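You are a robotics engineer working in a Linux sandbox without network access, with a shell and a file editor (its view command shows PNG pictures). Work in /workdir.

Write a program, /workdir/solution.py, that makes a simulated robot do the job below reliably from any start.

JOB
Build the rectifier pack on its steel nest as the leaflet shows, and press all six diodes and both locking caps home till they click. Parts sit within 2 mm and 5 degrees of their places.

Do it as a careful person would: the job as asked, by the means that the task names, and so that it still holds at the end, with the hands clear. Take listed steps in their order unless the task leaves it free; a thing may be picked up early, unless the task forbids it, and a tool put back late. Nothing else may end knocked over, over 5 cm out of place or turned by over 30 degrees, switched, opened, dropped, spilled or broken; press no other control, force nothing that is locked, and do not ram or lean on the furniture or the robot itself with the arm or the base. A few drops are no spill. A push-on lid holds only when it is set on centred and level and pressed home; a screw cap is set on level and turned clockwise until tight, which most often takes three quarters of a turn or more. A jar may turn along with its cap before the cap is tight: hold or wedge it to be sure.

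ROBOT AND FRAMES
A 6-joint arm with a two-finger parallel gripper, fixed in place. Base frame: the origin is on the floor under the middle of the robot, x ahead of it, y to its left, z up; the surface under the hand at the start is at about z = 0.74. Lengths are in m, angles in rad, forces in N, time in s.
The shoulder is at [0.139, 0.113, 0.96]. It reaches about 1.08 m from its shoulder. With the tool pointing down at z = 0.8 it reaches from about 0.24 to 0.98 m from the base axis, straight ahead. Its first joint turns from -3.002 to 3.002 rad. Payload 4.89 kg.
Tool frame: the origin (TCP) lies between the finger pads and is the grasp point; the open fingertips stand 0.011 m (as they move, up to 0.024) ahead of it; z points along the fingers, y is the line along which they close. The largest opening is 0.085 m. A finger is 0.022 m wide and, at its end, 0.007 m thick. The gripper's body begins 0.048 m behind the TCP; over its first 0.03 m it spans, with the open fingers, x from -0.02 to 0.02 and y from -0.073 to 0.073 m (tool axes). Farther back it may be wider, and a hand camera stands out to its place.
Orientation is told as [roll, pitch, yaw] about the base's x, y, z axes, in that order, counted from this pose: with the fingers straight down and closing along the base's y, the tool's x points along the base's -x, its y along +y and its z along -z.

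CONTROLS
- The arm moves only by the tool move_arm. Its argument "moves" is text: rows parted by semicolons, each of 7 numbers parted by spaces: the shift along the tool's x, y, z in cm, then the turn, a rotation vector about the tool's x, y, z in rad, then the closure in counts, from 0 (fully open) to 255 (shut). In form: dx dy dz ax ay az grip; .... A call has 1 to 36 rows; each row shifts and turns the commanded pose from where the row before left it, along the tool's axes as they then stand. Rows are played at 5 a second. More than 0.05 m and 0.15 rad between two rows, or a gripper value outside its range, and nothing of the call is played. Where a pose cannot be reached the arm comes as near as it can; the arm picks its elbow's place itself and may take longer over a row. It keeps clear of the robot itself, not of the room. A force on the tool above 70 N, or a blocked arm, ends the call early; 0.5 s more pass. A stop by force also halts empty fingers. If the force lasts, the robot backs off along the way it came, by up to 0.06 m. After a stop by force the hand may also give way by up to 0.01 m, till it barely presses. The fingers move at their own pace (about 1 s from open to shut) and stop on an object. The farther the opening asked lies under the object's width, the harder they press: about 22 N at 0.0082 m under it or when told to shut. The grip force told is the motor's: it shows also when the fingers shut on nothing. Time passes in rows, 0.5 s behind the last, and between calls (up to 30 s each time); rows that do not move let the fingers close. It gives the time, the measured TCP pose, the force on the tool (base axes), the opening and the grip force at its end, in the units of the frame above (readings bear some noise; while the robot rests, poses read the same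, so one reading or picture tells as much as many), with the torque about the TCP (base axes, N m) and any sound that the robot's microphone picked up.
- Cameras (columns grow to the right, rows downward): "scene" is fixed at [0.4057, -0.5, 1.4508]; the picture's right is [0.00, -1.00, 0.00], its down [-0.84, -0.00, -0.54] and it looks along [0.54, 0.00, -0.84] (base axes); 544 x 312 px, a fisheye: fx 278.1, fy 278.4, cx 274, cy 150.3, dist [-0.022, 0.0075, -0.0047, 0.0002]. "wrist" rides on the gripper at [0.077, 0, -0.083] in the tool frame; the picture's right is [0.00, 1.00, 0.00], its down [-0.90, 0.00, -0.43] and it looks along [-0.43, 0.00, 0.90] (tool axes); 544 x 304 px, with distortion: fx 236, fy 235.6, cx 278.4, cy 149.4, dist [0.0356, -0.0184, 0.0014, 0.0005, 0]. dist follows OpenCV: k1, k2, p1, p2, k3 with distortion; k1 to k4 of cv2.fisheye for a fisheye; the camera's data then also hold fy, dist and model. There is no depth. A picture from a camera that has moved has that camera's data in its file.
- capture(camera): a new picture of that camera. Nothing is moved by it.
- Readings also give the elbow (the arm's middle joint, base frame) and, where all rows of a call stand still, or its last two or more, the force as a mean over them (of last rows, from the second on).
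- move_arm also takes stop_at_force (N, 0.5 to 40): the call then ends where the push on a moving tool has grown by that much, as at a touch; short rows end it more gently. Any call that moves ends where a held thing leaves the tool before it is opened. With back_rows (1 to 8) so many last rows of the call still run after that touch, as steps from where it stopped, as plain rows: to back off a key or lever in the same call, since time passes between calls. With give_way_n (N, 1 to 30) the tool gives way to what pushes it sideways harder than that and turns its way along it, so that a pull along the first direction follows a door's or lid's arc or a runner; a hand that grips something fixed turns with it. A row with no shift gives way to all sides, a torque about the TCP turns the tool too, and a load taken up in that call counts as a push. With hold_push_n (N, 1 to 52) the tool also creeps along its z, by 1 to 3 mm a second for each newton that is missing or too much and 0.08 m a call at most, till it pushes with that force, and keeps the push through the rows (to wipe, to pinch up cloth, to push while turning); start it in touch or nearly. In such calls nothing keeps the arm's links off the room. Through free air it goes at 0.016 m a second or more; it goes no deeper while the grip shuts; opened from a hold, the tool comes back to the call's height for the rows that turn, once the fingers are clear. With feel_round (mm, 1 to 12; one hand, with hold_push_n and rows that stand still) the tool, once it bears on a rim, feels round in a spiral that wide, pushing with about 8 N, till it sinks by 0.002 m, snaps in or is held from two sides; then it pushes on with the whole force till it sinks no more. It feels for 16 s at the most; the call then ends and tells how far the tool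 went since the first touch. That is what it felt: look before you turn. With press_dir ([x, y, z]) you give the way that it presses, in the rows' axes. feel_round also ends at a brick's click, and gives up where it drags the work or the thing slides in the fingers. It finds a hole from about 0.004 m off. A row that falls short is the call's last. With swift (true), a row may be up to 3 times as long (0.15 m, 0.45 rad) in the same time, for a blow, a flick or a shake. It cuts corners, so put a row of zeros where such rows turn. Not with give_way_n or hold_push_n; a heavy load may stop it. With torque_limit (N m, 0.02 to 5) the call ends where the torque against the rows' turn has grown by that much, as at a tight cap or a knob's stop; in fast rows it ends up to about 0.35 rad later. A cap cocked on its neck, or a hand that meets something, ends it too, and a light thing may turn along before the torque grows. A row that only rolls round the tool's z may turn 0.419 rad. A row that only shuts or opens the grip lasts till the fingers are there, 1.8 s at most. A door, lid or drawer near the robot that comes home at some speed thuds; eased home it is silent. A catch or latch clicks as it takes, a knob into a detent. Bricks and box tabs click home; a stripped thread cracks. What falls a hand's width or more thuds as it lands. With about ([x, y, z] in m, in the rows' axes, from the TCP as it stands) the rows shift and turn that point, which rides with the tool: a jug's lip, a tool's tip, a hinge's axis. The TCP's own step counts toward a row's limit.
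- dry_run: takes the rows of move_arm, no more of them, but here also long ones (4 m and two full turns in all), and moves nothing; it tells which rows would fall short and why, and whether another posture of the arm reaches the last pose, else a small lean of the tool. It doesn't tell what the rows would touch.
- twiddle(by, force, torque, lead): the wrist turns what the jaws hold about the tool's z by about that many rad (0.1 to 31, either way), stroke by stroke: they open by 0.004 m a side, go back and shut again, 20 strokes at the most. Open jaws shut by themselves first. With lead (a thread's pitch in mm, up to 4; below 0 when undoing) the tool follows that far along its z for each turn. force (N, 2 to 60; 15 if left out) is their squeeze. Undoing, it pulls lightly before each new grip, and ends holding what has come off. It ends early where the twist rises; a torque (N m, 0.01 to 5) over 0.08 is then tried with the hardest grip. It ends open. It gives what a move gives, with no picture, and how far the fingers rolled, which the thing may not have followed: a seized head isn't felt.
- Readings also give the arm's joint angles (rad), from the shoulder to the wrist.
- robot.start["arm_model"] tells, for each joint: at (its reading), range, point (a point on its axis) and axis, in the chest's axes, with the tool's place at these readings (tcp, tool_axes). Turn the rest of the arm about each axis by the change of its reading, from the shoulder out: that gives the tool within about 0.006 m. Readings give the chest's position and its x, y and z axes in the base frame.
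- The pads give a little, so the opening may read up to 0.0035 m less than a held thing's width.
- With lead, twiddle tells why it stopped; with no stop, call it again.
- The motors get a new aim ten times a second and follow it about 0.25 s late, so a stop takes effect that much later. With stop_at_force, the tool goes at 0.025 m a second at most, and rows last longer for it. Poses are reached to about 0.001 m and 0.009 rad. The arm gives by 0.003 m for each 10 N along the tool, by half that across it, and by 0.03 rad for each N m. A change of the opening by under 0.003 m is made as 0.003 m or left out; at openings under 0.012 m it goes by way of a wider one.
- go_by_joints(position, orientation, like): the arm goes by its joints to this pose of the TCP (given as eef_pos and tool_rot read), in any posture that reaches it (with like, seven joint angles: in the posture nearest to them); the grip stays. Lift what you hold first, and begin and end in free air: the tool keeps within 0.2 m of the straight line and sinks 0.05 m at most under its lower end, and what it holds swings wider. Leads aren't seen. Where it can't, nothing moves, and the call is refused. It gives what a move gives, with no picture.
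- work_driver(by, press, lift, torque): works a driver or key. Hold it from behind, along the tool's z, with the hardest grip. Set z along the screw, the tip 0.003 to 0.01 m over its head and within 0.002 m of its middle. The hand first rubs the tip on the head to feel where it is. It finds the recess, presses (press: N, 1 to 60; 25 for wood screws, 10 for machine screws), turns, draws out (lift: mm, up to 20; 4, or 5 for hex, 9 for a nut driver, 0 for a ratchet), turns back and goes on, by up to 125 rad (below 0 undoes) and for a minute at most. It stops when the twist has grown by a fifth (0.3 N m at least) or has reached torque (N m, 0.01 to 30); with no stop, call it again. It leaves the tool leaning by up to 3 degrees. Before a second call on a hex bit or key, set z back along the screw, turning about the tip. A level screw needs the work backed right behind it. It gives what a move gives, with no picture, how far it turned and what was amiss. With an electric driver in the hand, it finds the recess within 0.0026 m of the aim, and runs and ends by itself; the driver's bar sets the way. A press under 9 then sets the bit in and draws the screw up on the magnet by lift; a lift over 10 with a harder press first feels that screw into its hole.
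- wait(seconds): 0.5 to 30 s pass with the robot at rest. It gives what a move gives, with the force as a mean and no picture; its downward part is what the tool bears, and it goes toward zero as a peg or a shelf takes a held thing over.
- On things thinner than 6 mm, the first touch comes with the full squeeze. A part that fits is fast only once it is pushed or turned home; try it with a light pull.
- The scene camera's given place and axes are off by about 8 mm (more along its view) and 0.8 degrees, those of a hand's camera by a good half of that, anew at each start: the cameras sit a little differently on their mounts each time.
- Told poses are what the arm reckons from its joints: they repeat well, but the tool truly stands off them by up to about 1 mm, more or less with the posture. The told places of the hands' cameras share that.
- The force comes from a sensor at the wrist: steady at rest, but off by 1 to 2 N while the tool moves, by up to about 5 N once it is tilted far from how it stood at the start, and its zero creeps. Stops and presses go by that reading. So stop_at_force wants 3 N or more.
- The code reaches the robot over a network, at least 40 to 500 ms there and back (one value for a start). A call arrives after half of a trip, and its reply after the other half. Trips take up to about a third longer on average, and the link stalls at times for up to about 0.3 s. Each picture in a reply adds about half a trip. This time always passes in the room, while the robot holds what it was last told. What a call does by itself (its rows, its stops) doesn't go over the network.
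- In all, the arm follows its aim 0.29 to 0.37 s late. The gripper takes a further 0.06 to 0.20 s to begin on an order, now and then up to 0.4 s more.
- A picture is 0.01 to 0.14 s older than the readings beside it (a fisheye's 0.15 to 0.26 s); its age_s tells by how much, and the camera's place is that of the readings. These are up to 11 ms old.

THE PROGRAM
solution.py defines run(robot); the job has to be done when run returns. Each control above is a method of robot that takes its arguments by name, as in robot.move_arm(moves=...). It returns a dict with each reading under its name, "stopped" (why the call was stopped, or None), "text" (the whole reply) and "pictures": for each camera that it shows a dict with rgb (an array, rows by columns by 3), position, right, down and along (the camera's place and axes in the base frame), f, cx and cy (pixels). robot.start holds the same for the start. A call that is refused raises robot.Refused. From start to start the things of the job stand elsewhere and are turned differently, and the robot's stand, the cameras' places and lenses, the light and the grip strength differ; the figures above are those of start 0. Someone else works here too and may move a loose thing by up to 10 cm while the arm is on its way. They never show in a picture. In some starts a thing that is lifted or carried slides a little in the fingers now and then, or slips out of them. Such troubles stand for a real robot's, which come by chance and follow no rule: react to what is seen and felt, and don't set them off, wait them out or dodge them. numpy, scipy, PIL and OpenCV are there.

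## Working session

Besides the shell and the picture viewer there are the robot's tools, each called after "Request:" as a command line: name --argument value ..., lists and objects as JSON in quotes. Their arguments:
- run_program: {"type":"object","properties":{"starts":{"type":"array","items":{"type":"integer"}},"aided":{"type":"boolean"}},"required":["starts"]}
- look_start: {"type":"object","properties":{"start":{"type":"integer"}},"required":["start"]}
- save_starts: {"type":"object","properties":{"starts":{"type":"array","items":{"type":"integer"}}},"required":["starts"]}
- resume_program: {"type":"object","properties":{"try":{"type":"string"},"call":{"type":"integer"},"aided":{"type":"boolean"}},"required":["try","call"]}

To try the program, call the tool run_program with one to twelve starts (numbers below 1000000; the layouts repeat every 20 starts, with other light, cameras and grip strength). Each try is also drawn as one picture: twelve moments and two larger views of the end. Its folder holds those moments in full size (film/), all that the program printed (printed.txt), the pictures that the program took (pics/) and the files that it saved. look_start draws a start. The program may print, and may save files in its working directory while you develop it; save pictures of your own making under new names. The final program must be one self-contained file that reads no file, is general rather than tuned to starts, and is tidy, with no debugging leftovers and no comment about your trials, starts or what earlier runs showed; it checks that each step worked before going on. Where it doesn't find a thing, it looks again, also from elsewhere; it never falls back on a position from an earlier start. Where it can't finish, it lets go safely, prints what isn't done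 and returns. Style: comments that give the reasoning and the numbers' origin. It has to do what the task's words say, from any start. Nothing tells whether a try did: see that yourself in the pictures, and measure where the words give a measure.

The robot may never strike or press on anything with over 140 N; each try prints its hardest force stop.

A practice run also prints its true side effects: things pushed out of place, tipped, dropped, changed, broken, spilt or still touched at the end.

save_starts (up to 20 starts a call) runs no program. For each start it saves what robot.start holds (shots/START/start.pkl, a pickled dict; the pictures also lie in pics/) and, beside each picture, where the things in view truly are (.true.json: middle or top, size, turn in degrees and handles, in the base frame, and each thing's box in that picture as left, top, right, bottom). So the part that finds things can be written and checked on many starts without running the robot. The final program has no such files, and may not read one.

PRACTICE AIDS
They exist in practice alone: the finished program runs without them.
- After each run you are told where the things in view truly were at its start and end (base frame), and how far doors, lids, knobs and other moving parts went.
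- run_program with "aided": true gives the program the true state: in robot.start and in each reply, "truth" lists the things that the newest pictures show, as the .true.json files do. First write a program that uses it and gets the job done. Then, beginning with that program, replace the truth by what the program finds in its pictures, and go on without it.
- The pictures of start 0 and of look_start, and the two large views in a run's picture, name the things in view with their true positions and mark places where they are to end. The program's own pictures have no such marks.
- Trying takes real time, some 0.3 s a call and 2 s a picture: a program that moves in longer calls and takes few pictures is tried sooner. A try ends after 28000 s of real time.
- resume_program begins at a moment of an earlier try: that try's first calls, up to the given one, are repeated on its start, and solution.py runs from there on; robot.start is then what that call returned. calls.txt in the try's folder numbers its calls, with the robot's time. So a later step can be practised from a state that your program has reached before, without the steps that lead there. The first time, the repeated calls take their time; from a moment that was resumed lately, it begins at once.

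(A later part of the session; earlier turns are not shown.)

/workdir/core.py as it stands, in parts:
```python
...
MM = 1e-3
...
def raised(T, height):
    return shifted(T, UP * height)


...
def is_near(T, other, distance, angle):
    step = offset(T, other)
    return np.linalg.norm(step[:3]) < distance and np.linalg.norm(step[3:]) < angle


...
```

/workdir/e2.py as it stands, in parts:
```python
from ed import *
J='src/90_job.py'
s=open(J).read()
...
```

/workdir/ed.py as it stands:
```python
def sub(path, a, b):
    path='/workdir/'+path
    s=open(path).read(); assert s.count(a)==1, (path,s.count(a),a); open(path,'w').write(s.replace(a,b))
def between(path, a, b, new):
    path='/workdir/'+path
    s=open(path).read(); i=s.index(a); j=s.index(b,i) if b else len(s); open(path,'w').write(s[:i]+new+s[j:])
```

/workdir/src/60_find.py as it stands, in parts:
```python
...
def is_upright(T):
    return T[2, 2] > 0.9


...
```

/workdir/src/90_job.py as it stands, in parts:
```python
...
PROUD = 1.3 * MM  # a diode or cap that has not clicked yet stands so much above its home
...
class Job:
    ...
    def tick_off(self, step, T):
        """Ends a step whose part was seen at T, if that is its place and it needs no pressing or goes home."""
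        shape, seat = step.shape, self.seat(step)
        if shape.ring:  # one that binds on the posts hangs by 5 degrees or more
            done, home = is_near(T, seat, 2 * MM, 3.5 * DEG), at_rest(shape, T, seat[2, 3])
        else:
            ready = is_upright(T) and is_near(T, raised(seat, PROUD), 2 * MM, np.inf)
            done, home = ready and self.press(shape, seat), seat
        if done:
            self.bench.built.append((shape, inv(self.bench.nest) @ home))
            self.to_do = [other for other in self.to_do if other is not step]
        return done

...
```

```bash
cd /workdir; cat src/30_arm.py src/50_bench.py
```

```text
# ---------------------------------------------------------------- the arm

FINGERS_DOWN = np.diag([-1.0, 1.0, -1.0])
OPENING = 85 * MM
CAMERA_MOUNT = np.array([0.077, 0.0, -0.083])  # as told, in the tool frame
PAD_HALF, PAD_THICK = 11 * MM, 7 * MM  # as told


def tip_ahead(gap):
    """How far the fingertips stand ahead of the TCP (11 mm open, 24 mm shut): they swing on 57 mm links."""
    return np.sqrt((57.15 * MM) ** 2 - (gap / 2 - 5.5 * MM) ** 2) - 32.85 * MM


def hand_axes(yaw, pitch=0.0):
    """Tool axes; at pitch 0 the fingers point down and the camera looks toward yaw.

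    A positive pitch leans the wrist toward yaw and lifts the camera away from the bench.
    """
    return rot(UP * yaw) @ rot([0, pitch, 0]) @ FINGERS_DOWN


def tips_at(point, axes, gap):
    """The tool pose that has the point midway between the fingertips."""
    return pose(point - axes[:, 2] * tip_ahead(gap), axes)


def lean_and_yaw(axes):
    """Splits tool axes into a turn about the vertical and, after it, a lean."""
    across = np.cross(-UP, axes[:, 2])
    lean = unit(across) * np.arctan2(np.linalg.norm(across), -axes[2, 2])
    return lean, heading(-(rot(-lean) @ axes)[:, 0])


class Arm:
    """Turns poses into move_arm rows.

    Rows add to the commanded pose, which the arm follows only to 0.7 mm and which is
    never told. So it is reckoned here (aim) and drawn gently toward the readings.
    """

    def __init__(self, robot):
        self.robot = robot
        self.reading = robot.start
        self.clicked = False
        self.closure = 0
        self.biases = []
        self.note_bias(robot.start["pictures"]["wrist"])
        self.aim = self.pose
        model = robot.start["arm_model"]
        point, axis = np.array(model["point"]), np.array(model["axis"])
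        self.base = point[0] + robot.start["chest position"]
        self.wrist_side = (point[5] - point[0]) @ axis[1]
        self.forearm_side = (point[4] - point[0]) @ axis[1]
        self.upper_arm = np.linalg.norm(np.cross(point[3] - point[1], axis[1]))
        self.forearm = np.linalg.norm(np.cross(point[4] - point[3], axis[1]))
        self.wrist_link = np.linalg.norm(np.cross(point[6] - point[5], axis[6]))
        self.tool_length = (np.array(model["tcp"]) - point[5]) @ axis[6]
        self.roll_range = model["range"][6][1]

    def note_bias(self, picture):
        """The TCP's readings and the camera's told places differ by a fixed shift; the latter count."""
        told = apply(pose(self.reading["eef_pos"], self.axes), CAMERA_MOUNT)
        self.biases.append(picture["position"] - told)

    @property
    def axes(self):
        return Rotation.from_euler("xyz", self.reading["tool_rot"]).as_matrix() @ FINGERS_DOWN

    @property
    def pose(self):
        return pose(self.reading["eef_pos"] + np.median(self.biases[-9:], 0), self.axes)

    @property
    def gap(self):
        return self.reading["finger_gap"]

    @property
    def tips(self):
        return apply(self.pose, UP * tip_ahead(self.gap))

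    @property
    def force(self):
        return np.array(self.reading["wrist_force"])

    def swing(self, T):
        """The first joint's angle for a tool pose."""
        wrist = T[:3, 3] - self.tool_length * T[:3, 2] - self.base
        return heading(wrist) - np.arcsin(min(1.0, self.wrist_side / np.hypot(*wrist[:2])))

    def links(self, T):
        """Elbow, forearm's end and the two wrist joints for a tool pose; None if out of reach."""
        swing = self.swing(T)
        out, side = polar(1, swing), polar(1, swing + np.pi / 2)
        link = np.cross(T[:3, 2], side)
        wrist = T[:3, 3] - self.tool_length * T[:3, 2]
        bend = wrist - self.wrist_link * unit(link)
        end = bend - side * (self.wrist_side - self.forearm_side)
        x, z = (end - self.base) @ out, end[2] - self.base[2]
        span = np.hypot(x, z)
        roll = np.arctan2(unit(link) @ T[:3, 1], -unit(link) @ T[:3, 0])
        if not 0.22 < span < self.upper_arm + self.forearm - 0.004:  # folded onto itself, or stretched out
            return None
        if np.linalg.norm(link) < 0.3 or abs(roll) > self.roll_range - 0.01:  # wrist singular, or at its stop
            return None
        rise = np.arctan2(z, x) + np.arccos(
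            (self.upper_arm ** 2 + span ** 2 - self.forearm ** 2) / (2 * self.upper_arm * span))
        elbow = self.base + side * self.forearm_side + self.upper_arm * (out * np.cos(rise) + UP * np.sin(rise))
        return elbow, end, bend, wrist

    def between(self, start, goal, step, turn):
        """Poses along a straight way; the yaw goes the way round that the last joint allows."""
        (lean0, yaw0), (lean1, yaw1) = lean_and_yaw(start[:3, :3]), lean_and_yaw(goal[:3, :3])
        swing0, swing1 = self.swing(start), self.swing(goal)
        spin = wrap(yaw1 - swing1) - wrap(yaw0 - swing0) + wrap(swing1 - swing0)
        shift = goal[:3, 3] - start[:3, 3]
        count = int(max(np.linalg.norm(shift) / step, np.hypot(spin, np.linalg.norm(lean1 - lean0)) / turn) + 0.999)
        return [pose(start[:3, 3] + t * shift, rot(lean0 + t * (lean1 - lean0)) @ hand_axes(yaw0 + t * spin))
                for t in np.linspace(0, 1, max(count, 1) + 1)[1:]]

    def play(self, poses, **options):
        """Sends the poses as rows; returns why the arm stopped early, or None."""
        for first in range(0, len(poses), 36):
            rows, start, last = [], self.aim, self.aim
            for T in poses[first:first + 36]:
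                step = inv(last) @ T
                numbers = (*step[:3, 3] * 100, *rotvec(step[:3, :3]))
                rows.append(" ".join(f"{n:.5f}" for n in numbers) + f" {self.closure}")
                last = T
            try:
                self.reading = self.robot.move_arm(moves=";".join(rows), **options)
            except self.robot.Refused as refusal:
                raise Trouble(f"a move was refused: {refusal}") from refusal
            self.aim = last
            self.clicked |= any(sound in str(self.reading["text"]).lower() for sound in ("snap", "click"))
            stopped = self.reading["stopped"]
            if stopped and "row's line" in stopped:  # the command is cut back along the way only
                way = unit(last[:3, 3] - start[:3, 3])
                self.aim = shifted(last, way * (way @ (self.pose[:3, 3] - last[:3, 3])))
            elif stopped:
                self.aim = self.pose
            if stopped and "passed its limit" in stopped:
                raise Setback(stopped)
            if stopped:
                return stopped
        return None

    def move(self, *goals, step=0.04, turn=0.14):
        """A move through free air, in rows just under the limit of 0.05 m and 0.15 rad."""
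        poses = [self.aim]
        for goal in goals:
            poses += self.between(poses[-1], goal, step, turn)
        stopped = self.play(poses[1:] + poses[-1:])
        if stopped:
            raise Trouble(stopped)
        error = offset(self.pose, self.aim)
        if np.linalg.norm(error[:3]) > 5 * MM:
            self.aim = self.pose
            raise Trouble("the arm fell short of a pose")
        # A small error is mostly the joints' play, which the next move does not repeat.
        self.aim = nudged(self.aim, error * (1.0 if np.linalg.norm(error[:3]) > 1.5 * MM else 0.3))

    def feel(self, shift, force, step=MM, brisk=0.0):
        """A straight move that ends at a touch, slow after its first, brisk stretch; returns whether it touched."""
        length = np.linalg.norm(shift)
        marks = np.r_[np.linspace(0, brisk, int(brisk / (3.5 * MM)) + 1, endpoint=False)[1:],
                      np.linspace(brisk, length, int((length - brisk) / step) + 2)[int(brisk == 0):]]
        stopped = self.play([shifted(self.aim, unit(shift) * mark) for mark in marks], stop_at_force=force)
        if stopped and "as much as was asked" not in stopped:
            raise Trouble(stopped)
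        return bool(stopped)

    @property
    def gap_asked(self):
        return OPENING * (1 - self.closure / 255)

    def open_to(self, gap):
        closure = int(np.clip(round(255 * (1 - gap / OPENING)), 0, 255))
        if closure != self.closure:
            self.closure = closure
            self.play([self.aim] * 2)


# ---------------------------------------------------------------- the bench

TRAVEL = 62 * MM  # fingertips over the bench: clears the posts (44 mm) with a diode hanging below
CLUTTER = 19 * MM  # height given to all that is not mat and not known; the cartons are about as tall
BOARD_LEAN, BOARD_TOP = 22 * DEG, 0.27  # the leaflets' stands, measured in pictures


def hand_balls(gap):
    """Balls (x, y, z, radius in the tool frame) that hold fingers, knuckles, body and camera."""
    half, tip = gap / 2 / MM, tip_ahead(gap) / MM
    pairs = [(0, half + 3, tip - 8, 13), (0, half + 8, tip - 30, 15), (0, half + 16, tip - 55, 18), (0, 46, -66, 24)]
    return np.array(pairs + [(x, -y, z, r) for x, y, z, r in pairs]
                    + [(0, 0, -90, 43), (0, 0, -140, 45), (0, 0, -190, 50), (80, 0, -92, 36)]) * MM


def hand_points(gap):
    """Points on the pads, the fingers' thick part, the knuckles, the body and the camera, in the tool frame."""
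    half, tip = gap / 2 / MM, tip_ahead(gap) / MM
    side = np.vstack([lattice(np.linspace(-11, 11, 7), [half, half + 3.5, half + 7], [tip]),
                      lattice([-11, 11], [half, half + 7], tip - np.arange(6, 40, 6)),
                      lattice([-9, 0, 9], [half + 15], [tip - 9, tip - 19, tip - 32]),
                      lattice([-16, 0, 16], [half, half + 15, half + 29], [tip - 46]),
                      lattice([-20, 20], [0, 20, 40, 62], [-48, -63, -78]),
                      lattice([-42, 42], [0, 20], [-78, -100, -125]),
                      lattice([62, 95], [0, 22], [-75, -100])])
    return np.vstack([side, side * [1, -1, 1]]) * MM


class Relief:
    """Heights over a plan; tells how much room points have sideways."""

    def __init__(self, plan, heights):
        self.plan, self.heights, self.levels, self.distances = plan, heights, np.unique(heights), {}

    def room(self, points):
        """The least room along the last axis but one of the points."""
        cells = self.plan.index(points)
        level = np.searchsorted(self.levels, points[..., 2] - 0.2 * MM).clip(1)
        room = np.full(level.shape, 1.0)
        for k in np.unique(level[level < len(self.levels)]):
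            if k not in self.distances:
                lower = (self.heights < self.levels[k]).astype(np.uint8)
                self.distances[k] = cv2.distanceTransform(lower, cv2.DIST_L2, 5) * self.plan.cell
            room = np.where(level == k, self.distances[k][cells], room)
        return room.min(-1)


class Bench:
    """What stands still: the nest with what is built on it, the leaflets and the walls."""

    def __init__(self, arm, camera):
        self.arm, self.camera = arm, camera
        self.nest = None
        self.built = [(NEST, np.eye(4))]  # shapes with their poses in the nest's frame
        self.sides = None  # the mat's ends along the nest's y; walls may stand there
        self.door_frame = 28 * MM  # how much farther the links keep off: a door frame stands proud of the wall
        self.boards = []  # leaflets: frame at the foot's middle with x pointing back, and half width
        self.plan = self.mat = None  # the map: where bare mat was last seen

    @property
    def z(self):
        return BENCH_Z if self.nest is None else self.nest[2, 3]

    @property
    def yaw(self):
        return heading(self.nest[:3, 0])

    @property
    def solids(self):
        return [(shape, self.nest @ T) for shape, T in self.built]

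    def top(self, points, grow=0.0):
        """The height of the bench, or of what is built on it, over these points."""
        top = np.full(points.shape[:-1], self.z)
        for shape, T in self.solids:
            top = np.maximum(top, T[2, 3] + shape.height(apply(inv(T), points), grow))
        return top

    def clearance(self, T, gap):
        """How far hand and links keep off bench, walls and leaflets, beyond a margin; -1 out of reach."""
        links = self.arm.links(T)
        if links is None or self.sides is None:
            return -1.0 if links is None else 1.0
        elbow, end, bend, wrist = links
        balls = hand_balls(gap)
        centres = np.vstack([apply(T, balls[:, :3]), elbow, (elbow + end) / 2, end, bend, wrist])
        radii = np.r_[balls[:, 3], 0.08, 0.05, 0.085, 0.07, 0.07]  # the joints' housings
        y = apply(inv(self.nest), centres)[:, 1]
        off_walls = np.minimum(y - self.sides[0], self.sides[1] - y) - radii - 20 * MM
        off_walls[-5:] -= self.door_frame
        gaps = [off_walls, centres[-5:, 2] - radii[-5:] - self.z - 30 * MM]
        for frame, half in self.boards:
            x, y, z = apply(inv(frame), centres).T
            before = z * np.sin(BOARD_LEAN) - x * np.cos(BOARD_LEAN)
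            outside = np.maximum([before, abs(y) - half, z - BOARD_TOP], 0)
            gaps.append(np.linalg.norm(outside, axis=0) - radii - 5 * MM)
        return np.concatenate(gaps).min()

    def clear(self, T, gap):
        return self.clearance(T, gap) > 0

    def view(self, target, distance, yaw, pitch):
        """A clear pose that has the target in the picture's middle, as like the one asked as can be."""
        changes = lattice(np.arange(0, 50, 5), [0, 20, -20, 45, -45, 90, -90, 135, -135])
        for less, turn in sorted(changes, key=lambda change: change[0] + abs(change[1])):
            axes = hand_axes(yaw + turn * DEG, pitch - less * DEG)
            T = pose(target - axes @ (CAMERA_AXES[:, 2] * distance + CAMERA_MOUNT), axes)
            if self.clear(T, self.arm.gap):
                return T
        raise Trouble("no clear place to look from")

    def aloft(self, T):
        return raised(T, max(0.0, self.z + TRAVEL - apply(T, UP * tip_ahead(self.arm.gap))[2]))

    def above(self, T):
        """Drawn back along the fingers to the height for travel."""
        return shifted(T, T[:3, 2] * (self.aloft(T)[2, 3] - T[2, 3]) / T[2, 2])

    def way_to(self, goal):
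        """Up, across and down; where the hand would swing into something, it turns before the nest."""
        arm = self.arm
        start, end = self.aloft(arm.aim), self.aloft(goal)
        ways = [[end]]
        for x in (-0.06, -0.14):
            hub = np.r_[apply(self.nest, [x, 0, 0])[:2], max(start[2, 3], end[2, 3])]
            first, second = pose(hub, start[:3, :3]), pose(hub, end[:3, :3])
            ways += [[first, end], [second, end], [first, second, end]]
        least = min(0.0, self.clearance(start, arm.gap)) - 2 * MM  # where it is too near, it may still leave
        for way in ways:
            legs = zip([start] + way, way)
            if all(self.clearance(T, arm.gap) > least for a, b in legs for T in arm.between(a, b, 0.02, 0.1)):
                return [start, *way, goal]
        raise Trouble("there is no clear way for the arm")

    def travel(self, goal):
        step = offset(goal, self.arm.aim)
        straight = np.hypot(*step[:2]) < 4 * MM and np.linalg.norm(step[3:]) < 5 * DEG
        try:
            self.arm.move(*([goal] if straight else self.way_to(goal)))
        except Trouble as trouble:
            if "on something outside" in str(trouble):  # a link has met something: keep farther off from now on
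                self.door_frame += 20 * MM
            raise

    def look(self, T=None):
        """Takes a picture with an empty hand, from T if given, and brings the map up to date."""
        if T is not None:
            self.travel(T)
        picture = self.camera.take()
        self.note(picture)
        return picture

    def note(self, picture, held=()):
        mat, seen = self.plan.draw(picture, picture.mat)
        seen &= ~self.hidden(picture.eye, self.plan.points, held, 3 * MM, 0.15)
        self.mat[seen] = mat[seen] > 0.5

    @staticmethod
    def hidden(eye, points, things, grow, reach=15 * MM):
        """Which of the points (in rows of any shape) the things hide from an eye."""
        hidden = np.zeros(points.shape[:-1], bool)
        for shape, T in things:
            near = np.linalg.norm(points - T[:3, 3], axis=-1) < 2 * abs(shape.edges[:, :3]).max() + reach
            hidden[near] |= shape.hides(apply(inv(T), points[near]), apply(inv(T), eye[:3, 3]), grow)
        return hidden

    def relief(self, eye=None, wanted=()):
        """Heights of all that is in the fingers' way, bar the wanted things as they were seen from eye."""
        points, free = self.plan.points, self.mat.copy()
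        if eye is not None:
            below = eye[:3, 3] + (points - eye[:3, 3]) * (self.z - eye[2, 3]) / (points[..., 2:] - eye[2, 3])
            free |= self.hidden(eye, below, [self.solids[0], *wanted], 2 * MM)
        free = cv2.morphologyEx(free.astype(np.uint8), cv2.MORPH_CLOSE, disc(1)) > 0
        heights = np.where(free, self.z, self.z + CLUTTER)
        near = np.linalg.norm(points - self.nest[:3, 3], axis=2) < 0.125
        top = self.top(points[near])
        heights[near] = np.where(top > self.z, top, heights[near])
        return Relief(self.plan, heights)

    # -- the first look round

    def find_nest(self):
        """The nest is the dark oblong on the mat; looks until it has seen that from right above."""
        arm, camera = self.arm, self.camera
        plan = PlanView(flat(UP * (BENCH_Z + NEST_TOP / 2)), (-1.2, 1.2), (-1.2, 1.2), 5 * MM)
        mat, votes, pictures = np.zeros(plan.shape, np.uint8), np.zeros(plan.shape), []
        arm.move(pose([*arm.aim[:2, 3], BENCH_Z + 0.38], arm.aim[:3, :3]))  # above the leaflets
        arm.open_to(OPENING)
        above = None
        for aside in (0, 0.15, -0.1, 0.3, 0, -0.2, 0.45, 0):
            picture = camera.learn(camera.take())
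            pictures.append(picture)
            green, seen = plan.draw(picture, picture.mat)
            mat |= cv2.morphologyEx((seen & (green > 0.5)).astype(np.uint8), cv2.MORPH_OPEN, disc(3))
            grey = plan.draw(picture, picture.colours["metal"])[0]
            votes[seen] = (grey - green)[seen]
            middle, score = arm.aim[:3, 3], 0
            if mat.any():
                middle = plan.points[mat > 0].mean(0)
                hull = cv2.fillConvexPoly(np.zeros_like(mat), cv2.convexHull(cv2.findNonZero(mat)), 1)
                score, T = search_outline(plan, votes * hull, NEST, np.arange(0, 180, 5) * DEG)
            if score > 0.7:
                centre, yaw = apply(T, NEST.boxes[0, :3] * [1, 1, 0]), heading(T[:3, 0])
                yaw += np.pi * (polar(1, yaw) @ centre < 0)  # it faces the robot, as the leaflet does
                nest = flat([*centre[:2], BENCH_Z], yaw) @ pose(-NEST.boxes[0, :3] * [1, 1, 0])
                if above is not None and apart(above, centre) < 0.05:
                    return nest, pictures
                above = centre
                arm.move(self.view(apply(nest, [0.04, 0, 0]), 0.46, yaw, 15 * DEG))
            else:
                yaw = heading(middle) + aside
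                arm.move(self.view(polar(np.clip(np.hypot(*middle[:2]), 0.6, 0.8), yaw, BENCH_Z), 0.5, yaw, 0))
        raise Trouble("the steel nest is not to be seen")

    def map_room(self, pictures):
        """Finds what the arm must keep off.

        Walls are taken to stand at the mat's ends. A leaflet's foot is a long, straight
        edge of the mat with white behind it.
        """
        plan = PlanView(self.nest, (-0.1, 0.45), (-0.8, 0.9), 3 * MM)
        mat, white = np.zeros((2, *plan.shape), np.uint8)
        for picture in pictures:
            green, seen = plan.draw(picture, picture.mat)
            mat |= cv2.morphologyEx((seen & (green > 0.5)).astype(np.uint8), cv2.MORPH_OPEN, disc(2))
            pale = np.maximum(picture.colours["metal"], picture.colours["cream"])
            white |= seen & (plan.draw(picture, pale)[0] > 0.5)
        matted = plan.y[mat.sum(0) > 10]
        self.sides, self.boards = (matted.min(), matted.max()), []
        foot = (mat & (1 - np.roll(mat, -1, 0)) & np.roll(white, -3, 0) & (1 - np.roll(mat, -12, 0))) > 0
        points = apply(inv(self.nest), plan.points[foot])
        points = points[points[:, 0] > 0.09]  # behind the nest
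        for _ in range(3):  # a Hough transform, one line at a time
            slopes, places = np.arange(-25, 25.1, 0.5) * DEG, np.arange(-0.3, 0.8, 2 * MM)
            counts = [np.histogram(points @ polar(1, a), places)[0] for a in slopes]
            i, j = np.unravel_index(cv2.blur(np.array(counts, float), (3, 1)).argmax(), np.shape(counts))
            frame = flat(polar(places[j] + MM, slopes[i]), slopes[i])
            x, y, _ = apply(inv(frame), points).T
            line = y[abs(x) < 4 * MM]
            if len(line) * plan.cell < 0.06:
                break
            # The fingers hide stretches of a foot, so it counts as going on until mat shows behind it.
            along = np.arange(-1.2, 1.2, plan.cell)
            ends = along[mat[plan.index(apply(self.nest @ frame, lattice([12 * MM], along, [0])))] > 0]
            ends = np.r_[along[0], ends, along[-1]]
            k = np.histogram(line, ends)[0].argmax()
            middle, half = (ends[k] + ends[k + 1]) / 2, (ends[k + 1] - ends[k]) / 2
            self.boards.append((self.nest @ frame @ pose([0, middle, 0]), half))
            points = points[(x < -8 * MM) | (abs(y - middle) > half + 0.15 * (x > 8 * MM))]

    def on_board(self, picture, point):
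        """Whether a leaflet stands between the camera and this point."""
        for frame, half in self.boards:
            eye, far = apply(inv(frame), [picture.eye[:3, 3], point])
            front = np.array([-np.cos(BOARD_LEAN), 0, np.sin(BOARD_LEAN)])
            if far @ front < 0 < eye @ front:
                crossing = eye + (far - eye) * (eye @ front) / ((eye - far) @ front)
                if abs(crossing[1]) < half + 10 * MM:
                    return True
        return False

    def survey(self):
        """Finds the nest, the room round it and, by a touch, its height. Returns the wide pictures."""
        arm = self.arm
        self.sides = None
        self.nest, pictures = self.find_nest()
        self.plan = PlanView(raised(self.nest, 6 * MM), (-0.3, 0.3), (-0.55, 0.5), MM)
        self.mat = np.zeros(self.plan.shape, bool)
        for y, distance in ((0.22, 0.34), (-0.12, 0.34)):
            arm.move(self.view(apply(self.nest, [0.06, y, 0]), distance, self.yaw, 15 * DEG))
            pictures.append(self.camera.learn(self.camera.take()))
        self.map_room(pictures[-3:])
        close = []
        for distance, pitch in ((0.22, 20), (0.17, 0)):
            self.travel(self.view(apply(self.nest, [0.02, 0, NEST_TOP]), distance, self.yaw, pitch * DEG))
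            close.append(self.camera.learn(self.camera.take()))
        self.nest = fit(NEST, self.nest, close, [0.01, 0.01, 0.002, 0, 0, 0.05], (12, 6, 3, 2))
        arm.open_to(10 * MM)
        # Pictures give the height only to about 2 mm, too coarse for a 6 mm plate; a touch is better.
        self.travel(tips_at(apply(self.nest, [0, 0, NEST_TOP + 6 * MM]), hand_axes(self.yaw), arm.gap))
        if arm.feel(-UP * 12 * MM, 4) and abs(arm.tips[2] - NEST_TOP - self.z) < 2.5 * MM:
            self.nest[2, 3] = arm.tips[2] - NEST_TOP
        self.nest = fit(NEST, self.nest, close, [0.002, 0.002, 0, 0, 0, 0.01], (2, 1.5))
        for picture in pictures[-3:] + close:
            self.note(picture)
        return pictures[-3:]
```

```bash
cd /workdir; python3 - <<'E'
from ed import sub
sub('src/90_job.py', """        else:
            ready = is_upright(T) and is_near(T, raised(seat, PROUD), 2 * MM, np.inf)
""", """        else:  # pictures give its height only to 2 mm; the press feels it better before it bears down
            ready = is_upright(T) and is_near(T, raised(seat, PROUD), 3 * MM, np.inf)
""")
E
cat dev/blind.py; cat dev/log.py; cat src/60_find.py
```

```text
# ---- development: the first look never sees the part in its place
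_sits0 = Job.sits
Job.sits = lambda self, step, picture: None if BLIND(step) else _sits0(self, step, picture)
BLIND = lambda step: True


# ---- development logging
import pickle, traceback, time
np.set_printoptions(suppress=True, precision=2, linewidth=200)
LOG = dict(pics=[], marks=[], calls=0, out=[])
_print = print
def print(*a):
    LOG['out'].append(' '.join(str(x) for x in a))
def _who():
    return '/'.join(f.name for f in traceback.extract_stack()[:-2] if f.name not in ('run','_run','wrapped','<module>','build','add_next','take2','wrapped2','look','_run_module_as_main','_run_code','play','fetch','move'))[-60:]
_take = Camera.take
def take(self):
    p = _take(self); p.index = len(LOG['pics']); LOG['pics'].append((_who(), p.data, p.gap))
    LOG['cam'] = (self.correction, self.gains); LOG['calls'] += 1
    print(f"[{LOG['calls']}] pic {p.index} {_who()[-40:]}")
    return p
Camera.take = take
def _wrap(cls, name, show):
    f = getattr(cls, name) if cls else globals()[name]
    def wrapped(*a, **k):
        r = f(*a, **k); show(r, *a, **k); return r
    if cls: setattr(cls, name, wrapped)
    else: globals()[name] = wrapped
def _mark(p, shape, T):
    if hasattr(p, 'index'): LOG['marks'].append((p.index, shape.name, T))
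def _rel(T):
    L = inv(LOG['job'].bench.nest) @ T
    return f"{np.round(L[:3,3]/MM,1)} yaw {heading(L[:3,0])/DEG:.1f} z {np.round(L[:3,2],2)}"
def _find(r, bench, p, shape):
    for s, T in r: _mark(p, shape, T); print(f"   found {shape.name} {s:.2f} {_rel(T)}")
_wrap(None, 'find', _find)
class Spy:
    def __init__(self, robot): self.r = robot; self.start = robot.start; self.Refused = robot.Refused
    def capture(self, **k): return self.r.capture(**k)
    def __getattr__(self, n):
        def call(**k):
            r = getattr(self.r, n)(**k); LOG['calls'] += 1
            job = LOG['job']; b = job.bench
            extra = {x: k[x] for x in k if x != 'moves'}
            t = str(r['text']); snd = [l for l in t.replace('. ', '\n').split('\n') if 'sound' in l.lower() or 'hear' in l.lower() or 'click' in l.lower() or 'thud' in l.lower()]
            where = ''
            if b.nest is not None and 'eef_pos' in r:
                job.arm.reading = r; where = np.round(apply(inv(b.nest), job.arm.tips) / MM, 1)
            print(f"[{LOG['calls']}] {n[:4]} {_who()[-36:]} {extra or ''} tips {where} gap {r.get('finger_gap',0)/MM:.1f} {r.get('finger_force',0):.0f}N F {np.round(r.get('wrist_force',0),1)} {(r['stopped'] or '').replace('the force on the tool changed by as much as was asked; the commanded pose now lies on the row'+chr(39)+'s line, as far along as the tool got','TOUCH')[:200]} {snd or ''}")
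            return r
        return call
_init = Job.__init__
def init(self, robot):
    LOG['job'] = self; _init(self, robot)
Job.__init__ = init
_inspect = Hand.inspect
def inspect(self, p):
    grip = self.grip; before = grip.held
    try: _inspect(self, p)
    finally:
        T = p.tool @ grip.held; _mark(p, grip.shape, T); d = offset(grip.held, before)
        LOG.setdefault('held', []).append((p.index, grip.shape.name, before, grip.held))
        print(f"   held {grip.shape.name} moved {np.round(d[:3]/MM,2)} {np.round(d[3:]/DEG,1)} agree {p.agreement(grip.shape,T):.2f} like {p.likeness(grip.shape,T)[0] if grip.shape.skin else 0:.2f}")
Hand.inspect = inspect
def _sits(T, self, step, picture):
    print('    sits', 0.0 if T is None else 1.0)
    if T is not None: _mark(picture, step.shape, T)
_wrap(Job, 'sits', _sits)
_wrap(Job, 'press', lambda r, *a: print('    press', r))
_wrap(Job, 'sight', lambda r, self, step: print('    sight', _rel(r @ self.hand.grip.held)))
_take2 = Hand.take
def take2(self, g):
    print(f"   take {g.shape.name} {g.use} {_rel(g.tool)} open {g.opening/MM:.1f} cost {g.cost:.2f}"); return _take2(self, g)
Hand.take = take2
def _free(r, bench, pictures, shape, *a):
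    print(f"   free {shape.name} {r[0]:.2f} {_rel(r[1])}")
    for p in pictures: _mark(p, shape, r[1])
_wrap(None, 'free_pose', _free)
def _strayp(r, bench, pictures, shape):
    print(f"   strayplate {shape.name} {r[0]:.2f} {_rel(r[1])}")
    LOG.setdefault('strays', []).append(([p.index for p in pictures], shape.name, len(bench.built)))
    for p in pictures: _mark(p, shape, r[1])
_wrap(None, 'stray_plate', _strayp)
_run = run
def run(robot):
    t0 = time.time()
    try: _run(Spy(robot))
    except Exception: _print(traceback.format_exc()[-700:])
    finally:
        job = LOG.pop('job'); b = job.bench
        LOG['bench'] = (b.nest, [(s.name, T) for s, T in b.built], b.sides, b.boards)
        open('log.txt', 'w').write('\n'.join(LOG['out'])); pickle.dump(LOG, open('log.pkl', 'wb'))
        _print('real s', round(time.time() - t0), 'cpu', round(time.process_time()), 'pics', len(LOG['pics']), 'left', len(job.to_do), [l[14:].replace('; the commanded pose is now the measured one','').replace('stopped in ','') for l in LOG['out'] if l.startswith('Trying') and 'purpose' not in l], [l for l in LOG['out'] if l.startswith('Stopping')])


# ---------------------------------------------------------------- finding loose parts

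# From close by, a diode's likeness is 0.65 to 0.85 and a cap's 0.85 to 1.1; the limits leave room for blur and shade.
LEAST_LIKENESS = {BLACK: 0.55, RED: 0.55, CAP: 0.8}


def radius_of(shape):
    return shape.drums[:, 4].max()


def is_upright(T):
    return T[2, 2] > 0.9


def middle_of(shape, T):
    return T[:3, 3] if shape.ring else apply(T, UP * shape.length / 2)


def outline_of(shape, T):
    return apply(T, shape.outline)


def lying(shape, place, yaw):
    """A diode or cap on its side with its middle over a place and its top toward yaw."""
    return pose(place + UP * radius_of(shape) - polar(shape.length / 2, yaw), rot(UP * yaw) @ rot([0, np.pi / 2, 0]))


def at_rest(shape, T, z):
    """How a part that is let go at T comes to rest at the height z."""
    if shape.ring or T[2, 2] > 0.7:
        return flat([*T[:2, 3], z], heading(T[:3, 0]))
    if shape is CAP and T[2, 2] < -0.7:
        return pose([*T[:2, 3], z + shape.length], FINGERS_DOWN)
    return lying(shape, np.r_[middle_of(shape, T)[:2], z], heading(T[:3, 2]))


def find_plate(bench, picture, shape):
    """The plate's pose on the bench as the picture shows it, with a score, in a list of one or none."""
    top = raised(bench.nest, shape.ring[3])
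    plan = PlanView(top, (-0.3, 0.3), (bench.sides[0], 0.5), 2.5 * MM)
    votes, seen = plan.draw(picture, picture.colours[shape.colour] - picture.mat)
    votes = votes * seen
    votes[bench.hidden(picture.eye, plan.points, bench.solids, MM)] = -0.3
    score, T = search_outline(plan, votes, shape, np.arange(0, 360, 5) * DEG)
    if score < 0.5:
        return []
    T = raised(T, -shape.ring[3])
    T = fit(shape, T, [picture], [4 * MM, 4 * MM, 0, 0, 0, 5 * DEG], (6, 3, 2, 1.5), bench.solids)
    return [(score, T)] if picture.agreement(shape, T, bench.solids) > 0.3 else []


def loose_plate(shape, guesses, pictures, others=()):
    """Agreement and pose of a plate that is within some 8 mm and 10 degrees of one of the guesses."""
    fits = [fit(shape, T, pictures, [5 * MM] * 3 + [8 * DEG] * 3, (10, 6, 3, 2, 1.5), others) for T in guesses]
    scores = [np.mean([picture.agreement(shape, T, others) for picture in pictures]) for T in fits]
    return max(scores), fits[np.argmax(scores)]


def held_plate(picture, shape, held):
    """Agreement and pose of a plate in the fingers; the right pose agrees to 0.65 or more, a wrong one to 0.45."""
    axes = picture.tool[:3, :3]
    slides = lattice(np.arange(-4, 4.1) * MM, np.arange(-2, 2.1) * MM, [0], [0], [0], np.arange(-4, 4.1) * DEG)
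    T = best_shift(shape, picture.tool @ held, picture, slides @ np.kron(np.eye(2), axes).T)
    T = fit(shape, T, [picture], [2 * MM, MM, MM, DEG, DEG, 2 * DEG], (3, 2, 1.5), axes=axes)
    if picture.agreement(shape, T) > 0.62:
        return picture.agreement(shape, T), T
    pivot = pose(UP * (tip_ahead(picture.gap) - 3 * MM))  # it sinks, and swings about the pads' grip
    swings = lattice([0], [0], [0, 4 * MM], np.array([-8, 0, 8]) * DEG, np.arange(-42, 43, 7) * DEG, [0])
    return loose_plate(shape, [picture.tool @ nudged(pivot, swing) @ inv(pivot) @ held for swing in swings], [picture])


def loose_colour(bench, picture, shape):
    """Pixels with the colour of a cap or a diode that nothing on the pack accounts for."""
    mask = (picture.telling(shape) > 0.4) & picture.open
    patches = [outline_of(other, T) for other, T in bench.solids if other.skin]
    patches += [apply(T @ flat(tab[:3], tab[3]), lattice(*[[-1, 1]] * 3) * tab[4:])
                for other, T in bench.solids if other is FRAME for tab in other.boxes]
    for patch in patches:
        mask &= ~picture.covered_by(patch)
    if shape is CAP:  # the nest's steel has much the same tint, but a level under 1.2, where a cap has 1.8
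        mask &= ~picture.covered_by(outline_of(NEST, bench.nest)) | (picture.level > 1.2)
    return mask.astype(np.uint8)


def blobs(bench, picture, shape):
    """Lines of sight to the patches with about the size and colour of a cap or a diode's base."""
    stats, middles = cv2.connectedComponentsWithStats(loose_colour(bench, picture, shape))[2:]
    taken = []
    for area, middle in sorted(zip(stats[1:, cv2.CC_STAT_AREA], middles[1:]), key=lambda blob: -blob[0]):
        if area < 6:
            break
        ray = picture.rays([middle])
        point = picture.ground(ray, bench.z + 6 * MM)[0]
        size = area * (apply(inv(picture.eye), point)[2] / picture.data["f"] / MM) ** 2 / np.linalg.norm(ray)
        x, y, _ = apply(inv(bench.nest), point)
        steep = unit(picture.eye[:3, 3] - point)[2] > 0.5
        on_bench = abs(x) < 0.3 and bench.sides[0] < y < 0.5 and not bench.on_board(picture, point)
        fresh = all(apart(point, other) > 8 * MM for other in taken)
        if steep and on_bench and fresh and (60 if shape is CAP else 4) < size < 600:
            taken.append(point)
            yield ray


def cap_marks(picture, T):
    """Above 0 where the picture has a cap's marks the right way round: a groove 8.4 mm up, a hole underneath."""
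    grey, sight, angles = picture.sharp.mean(2), unit(apply(inv(T), picture.eye[:3, 3])), spaced(-np.pi, np.pi, 40)

    def ring(radius, z):
        return picture.sample(grey, picture.project(apply(T, polar(radius, angles, z) * MM))) + 1

    facing = np.maximum(polar(1, angles) @ sight - 0.35, 0)
    groove = (1 - ring(7, 8.4) / np.minimum(ring(7, 7), ring(7, 9.7))) @ facing / (facing.sum() + 1)
    end = 12 * (sight[2] > 0)
    hole = 1 - min(ring(radius, end).min() for radius in (0.5, 1.5, 2.5)) / np.median(ring(5, end))
    return 2 * np.clip(groove, 0, 0.1) - np.clip(3 * sight[2], -1, 1) * (np.clip(hole, 0, 0.35) - 0.17) / 2


def cap_pose(pictures, guesses, spread, others=()):
    """Likeness and pose of a cap near one of the guesses: its outline gives the axis, its marks the top end."""
    def score(T):
        return sum(picture.agreement(CAP, T, others) + cap_marks(picture, T) for picture in pictures)

    ends = (np.eye(4), pose(UP * CAP.length, FINGERS_DOWN))
    T = max((fit(CAP, T @ end, pictures, spread, (3, 2, 1.5), others) for T in guesses for end in ends), key=score)
    return np.mean([picture.likeness(CAP, T, others=others) for picture in pictures]), T


def round_pose(picture, shape, place):
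    """Likeness and pose of a diode or cap at about this place on the mat."""
    wide, fine = (lattice(steps * MM, steps * MM, [0]) for steps in (np.arange(-8, 8.1), np.arange(-1.2, 1.3, 0.3)))
    poses = [lying(shape, place, yaw) for yaw in np.arange(0, 180 if shape is CAP else 360, 20) * DEG]
    guesses = sorted((most_like(shape, T, picture, wide) for T in poses), key=lambda guess: -guess[0])
    guesses = [T for _, T in [most_like(shape, flat(place), picture, wide)] + guesses]
    if shape is CAP:
        return cap_pose([picture], guesses, [1.5 * MM, 1.5 * MM, 0, 0, 0, 10 * DEG])
    found = []
    for T in guesses[:4]:
        turns = np.zeros(1) if is_upright(T) else np.arange(-10, 11, 5) * DEG
        turned = [nudged(T, np.r_[-6 * MM * turn * np.cross(UP, T[:3, 2]), UP * turn]) for turn in turns]
        score, T = max((most_like(shape, T, picture, fine) for T in turned), key=lambda guess: guess[0])
        found.append((score, fit(shape, T, [picture], [0.5 * MM, 0.5 * MM, 0, 0, 0, turns.max() / 3], (1.5,))))
    return max(found, key=lambda guess: guess[0])


def find_round(bench, picture, shape):
    """Scores and poses of the diodes of one colour, or caps, that the picture shows on the mat."""
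    found = []
    for ray in blobs(bench, picture, shape):
        point = picture.ground(ray, bench.z + 6 * MM)
        if not bench.hidden(picture.eye, point, bench.solids, 0.0)[0]:
            score, T = round_pose(picture, shape, point[0] - UP * 6 * MM)
            shown = picture.shows(picture.project(apply(T, shape.edges[:, :3]))).mean()
            if score > LEAST_LIKENESS[shape] and shown > 0.7:
                found.append((score, T))
    return found


def find(bench, picture, shape):
    """Scores and poses of such parts that rest on the mat."""
    return (find_plate if shape.ring else find_round)(bench, picture, shape)


# ---------------------------------------------------------------- finding parts that have fallen on something

def free_pose(bench, pictures, shape, point):
    """Likeness and pose of a diode or cap near a point, in any attitude, from two pictures."""
    others = bench.solids
    floor = bench.z + np.clip(NEST.height(apply(inv(bench.nest), [point]), -5 * MM)[0], 0, NEST_TOP)
    point = np.r_[point[:2], max(point[2], floor + 6 * MM)]

    def best(axes, middle, shifts):
        T = pose(middle - axes[:, 2] * shape.length / 2, axes)
        scores = np.array([picture.likeness(shape, T, shifts, others) for picture in pictures])
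        score = (scores.mean(0) + scores.min(0)) / 2
        score *= outline_of(shape, T)[:, 2].min() + shifts[:, 2] > floor - MM
        return score.max(), shifted(T, shifts[score.argmax()])

    wide, fine = (lattice(*[steps * MM] * 3) for steps in (np.arange(-6, 6.1, 1.5), np.arange(-1.5, 1.6, 0.5)))
    guesses = [best(axes, point, wide) for axes in leaning(((25, 6), (55, 10), (90, 14), (120, 10)))]
    if shape is CAP:
        return cap_pose(pictures, [T for _, T in guesses], [2 * MM] * 3 + [12 * DEG] * 3, others)
    found = []
    for score, T in sorted(guesses, key=lambda guess: -guess[0])[:3]:
        for step in (10 * DEG, 5 * DEG):
            turns = lattice([-step, 0, step], [-step, 0, step], [0])
            score, T = max((best(T[:3, :3] @ rot(turn), middle_of(shape, T), fine) for turn in turns),
                           key=lambda guess: guess[0])
        found.append((score, T))
    return max(found, key=lambda guess: guess[0])


def stray_rounds(bench, pictures, shape, known):
    """Scores and poses of diodes or caps other than the known.

    Along a blob's line of sight, the part is where the other picture has its colour too.
    """
    taken = [middle_of(shape, T) for T in known]
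    for first, second in (pictures, pictures[::-1]):
        colour = cv2.GaussianBlur(loose_colour(bench, second, shape).astype(np.float32), (0, 0), 3)
        for ray in blobs(bench, first, shape):
            line = np.vstack([first.ground(ray, bench.z + z) for z in np.arange(4, 60) * MM])
            likely = second.sample(colour, second.project(line)) * (line[:, 2] > bench.top(line) - 10 * MM)
            point = line[likely.argmax()]
            if likely.max() > 0.05 and all(np.linalg.norm(point - other) > 9 * MM for other in taken):
                taken.append(point)
                score, T = free_pose(bench, pictures, shape, point)
                fitted = [middle_of(other, place) for other, place in bench.solids if other.skin]
                if all(np.linalg.norm(middle_of(shape, T) - other) > 9 * MM for other in fitted):
                    yield score, T


def leaning(tilts):
    """Upright, and for each (tilt in degrees, count) so many attitudes that lean all round."""
    return [np.eye(3)] + [rot(UP * yaw) @ rot([0, tilt * DEG, 0])
                          for tilt, count in tilts for yaw in spaced(0, 2 * np.pi, count)]


def ring_guesses(bench, pictures, shape):
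    """Where a plate's two arcs may lie, best first: each edge pixel votes for the centres that it would fit."""
    cell, size, edges = 3 * MM, (120, 120, 32), []
    low = pictures[0].ground(np.array([UP]), bench.z)[0] - [0.18, 0.18, 0.015]  # a box round the picture's middle
    for picture in pictures:
        rows, columns = np.nonzero(cv2.Canny(picture.soft.clip(0, 255).astype(np.uint8), 15, 40) * picture.open)
        xx, xy, yy = (cv2.blur(image, (3, 3))[rows, columns] for image in picture.slopes)
        along = polar(1, np.arctan2(2 * xy, xx - yy) / 2 + np.pi / 2)[:, :2]
        rays = picture.rays(np.c_[columns, rows])
        across = np.cross(rays, picture.rays(np.c_[columns, rows] + along)) @ picture.eye[:3, :3].T
        edges.append((np.array([picture.ground(rays, bench.z + z) for z in np.arange(3, 70, 3) * MM]), across))
    guesses = []
    for axes in leaning(((10, 6), (20, 12), (30, 18), (42, 18))):
        votes = np.zeros(np.prod(size), np.float32)
        for (points, across), radius, side in itertools.product(edges, shape.ring[:2], (-1, 1)):
            centres = points + side * radius * unit(across - np.outer(across @ axes[:, 2], axes[:, 2]))
            cells = np.ravel_multi_index(((centres - low) / cell).astype(int).reshape(-1, 3).T, size, "clip")
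            votes += np.bincount(cells, minlength=len(votes))
        votes = votes.reshape(size)[1:-1, 1:-1, 1:-1]
        votes = gaussian_filter(votes, 0.7) - gaussian_filter(votes, 2.5)
        for _ in range(2):
            peak = np.unravel_index(votes.argmax(), votes.shape)
            centre = low + (np.array(peak) + 1.5) * cell
            guesses.append((votes[peak], pose(centre - axes[:, 2] * shape.ring[3], axes)))
            votes[tuple(slice(max(i - 4, 0), i + 5) for i in peak)] = 0
    return [T for _, T in sorted(guesses, key=lambda guess: -guess[0])]


def stray_plate(bench, pictures, shape):
    """Agreement and pose of a plate in any attitude: the arcs give its centre and lean, the rest its turn."""
    def rough_agreement(T):
        return sum(picture.match(shape, T, 6)[3].mean() for picture in pictures)

    guesses = []
    for T in ring_guesses(bench, pictures, shape)[:16]:
        guesses += sorted((T @ flat((0, 0, 0), yaw) for yaw in np.arange(0, 360, 10) * DEG), key=rough_agreement)[-3:]
    return loose_plate(shape, guesses, pictures, bench.solids)


def find_stray(bench, pictures, shape, known):
    """The pose of a part that rests on something else than the mat, from two pictures; or None."""
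    if shape.ring:
        score, T = stray_plate(bench, pictures, shape)
        on_mat = is_near(T, at_rest(shape, T, bench.z), (5 if known else 2) * MM, 2.5 * DEG)
        return T if score > 0.45 and not on_mat else None
    found = [(score, T) for score, T in stray_rounds(bench, pictures, shape, known)
             if score > LEAST_LIKENESS[shape] - 0.1 and middle_of(shape, T)[2] > bench.z + 8.5 * MM]
    return max(found, key=lambda guess: guess[0])[1] if found else None
```

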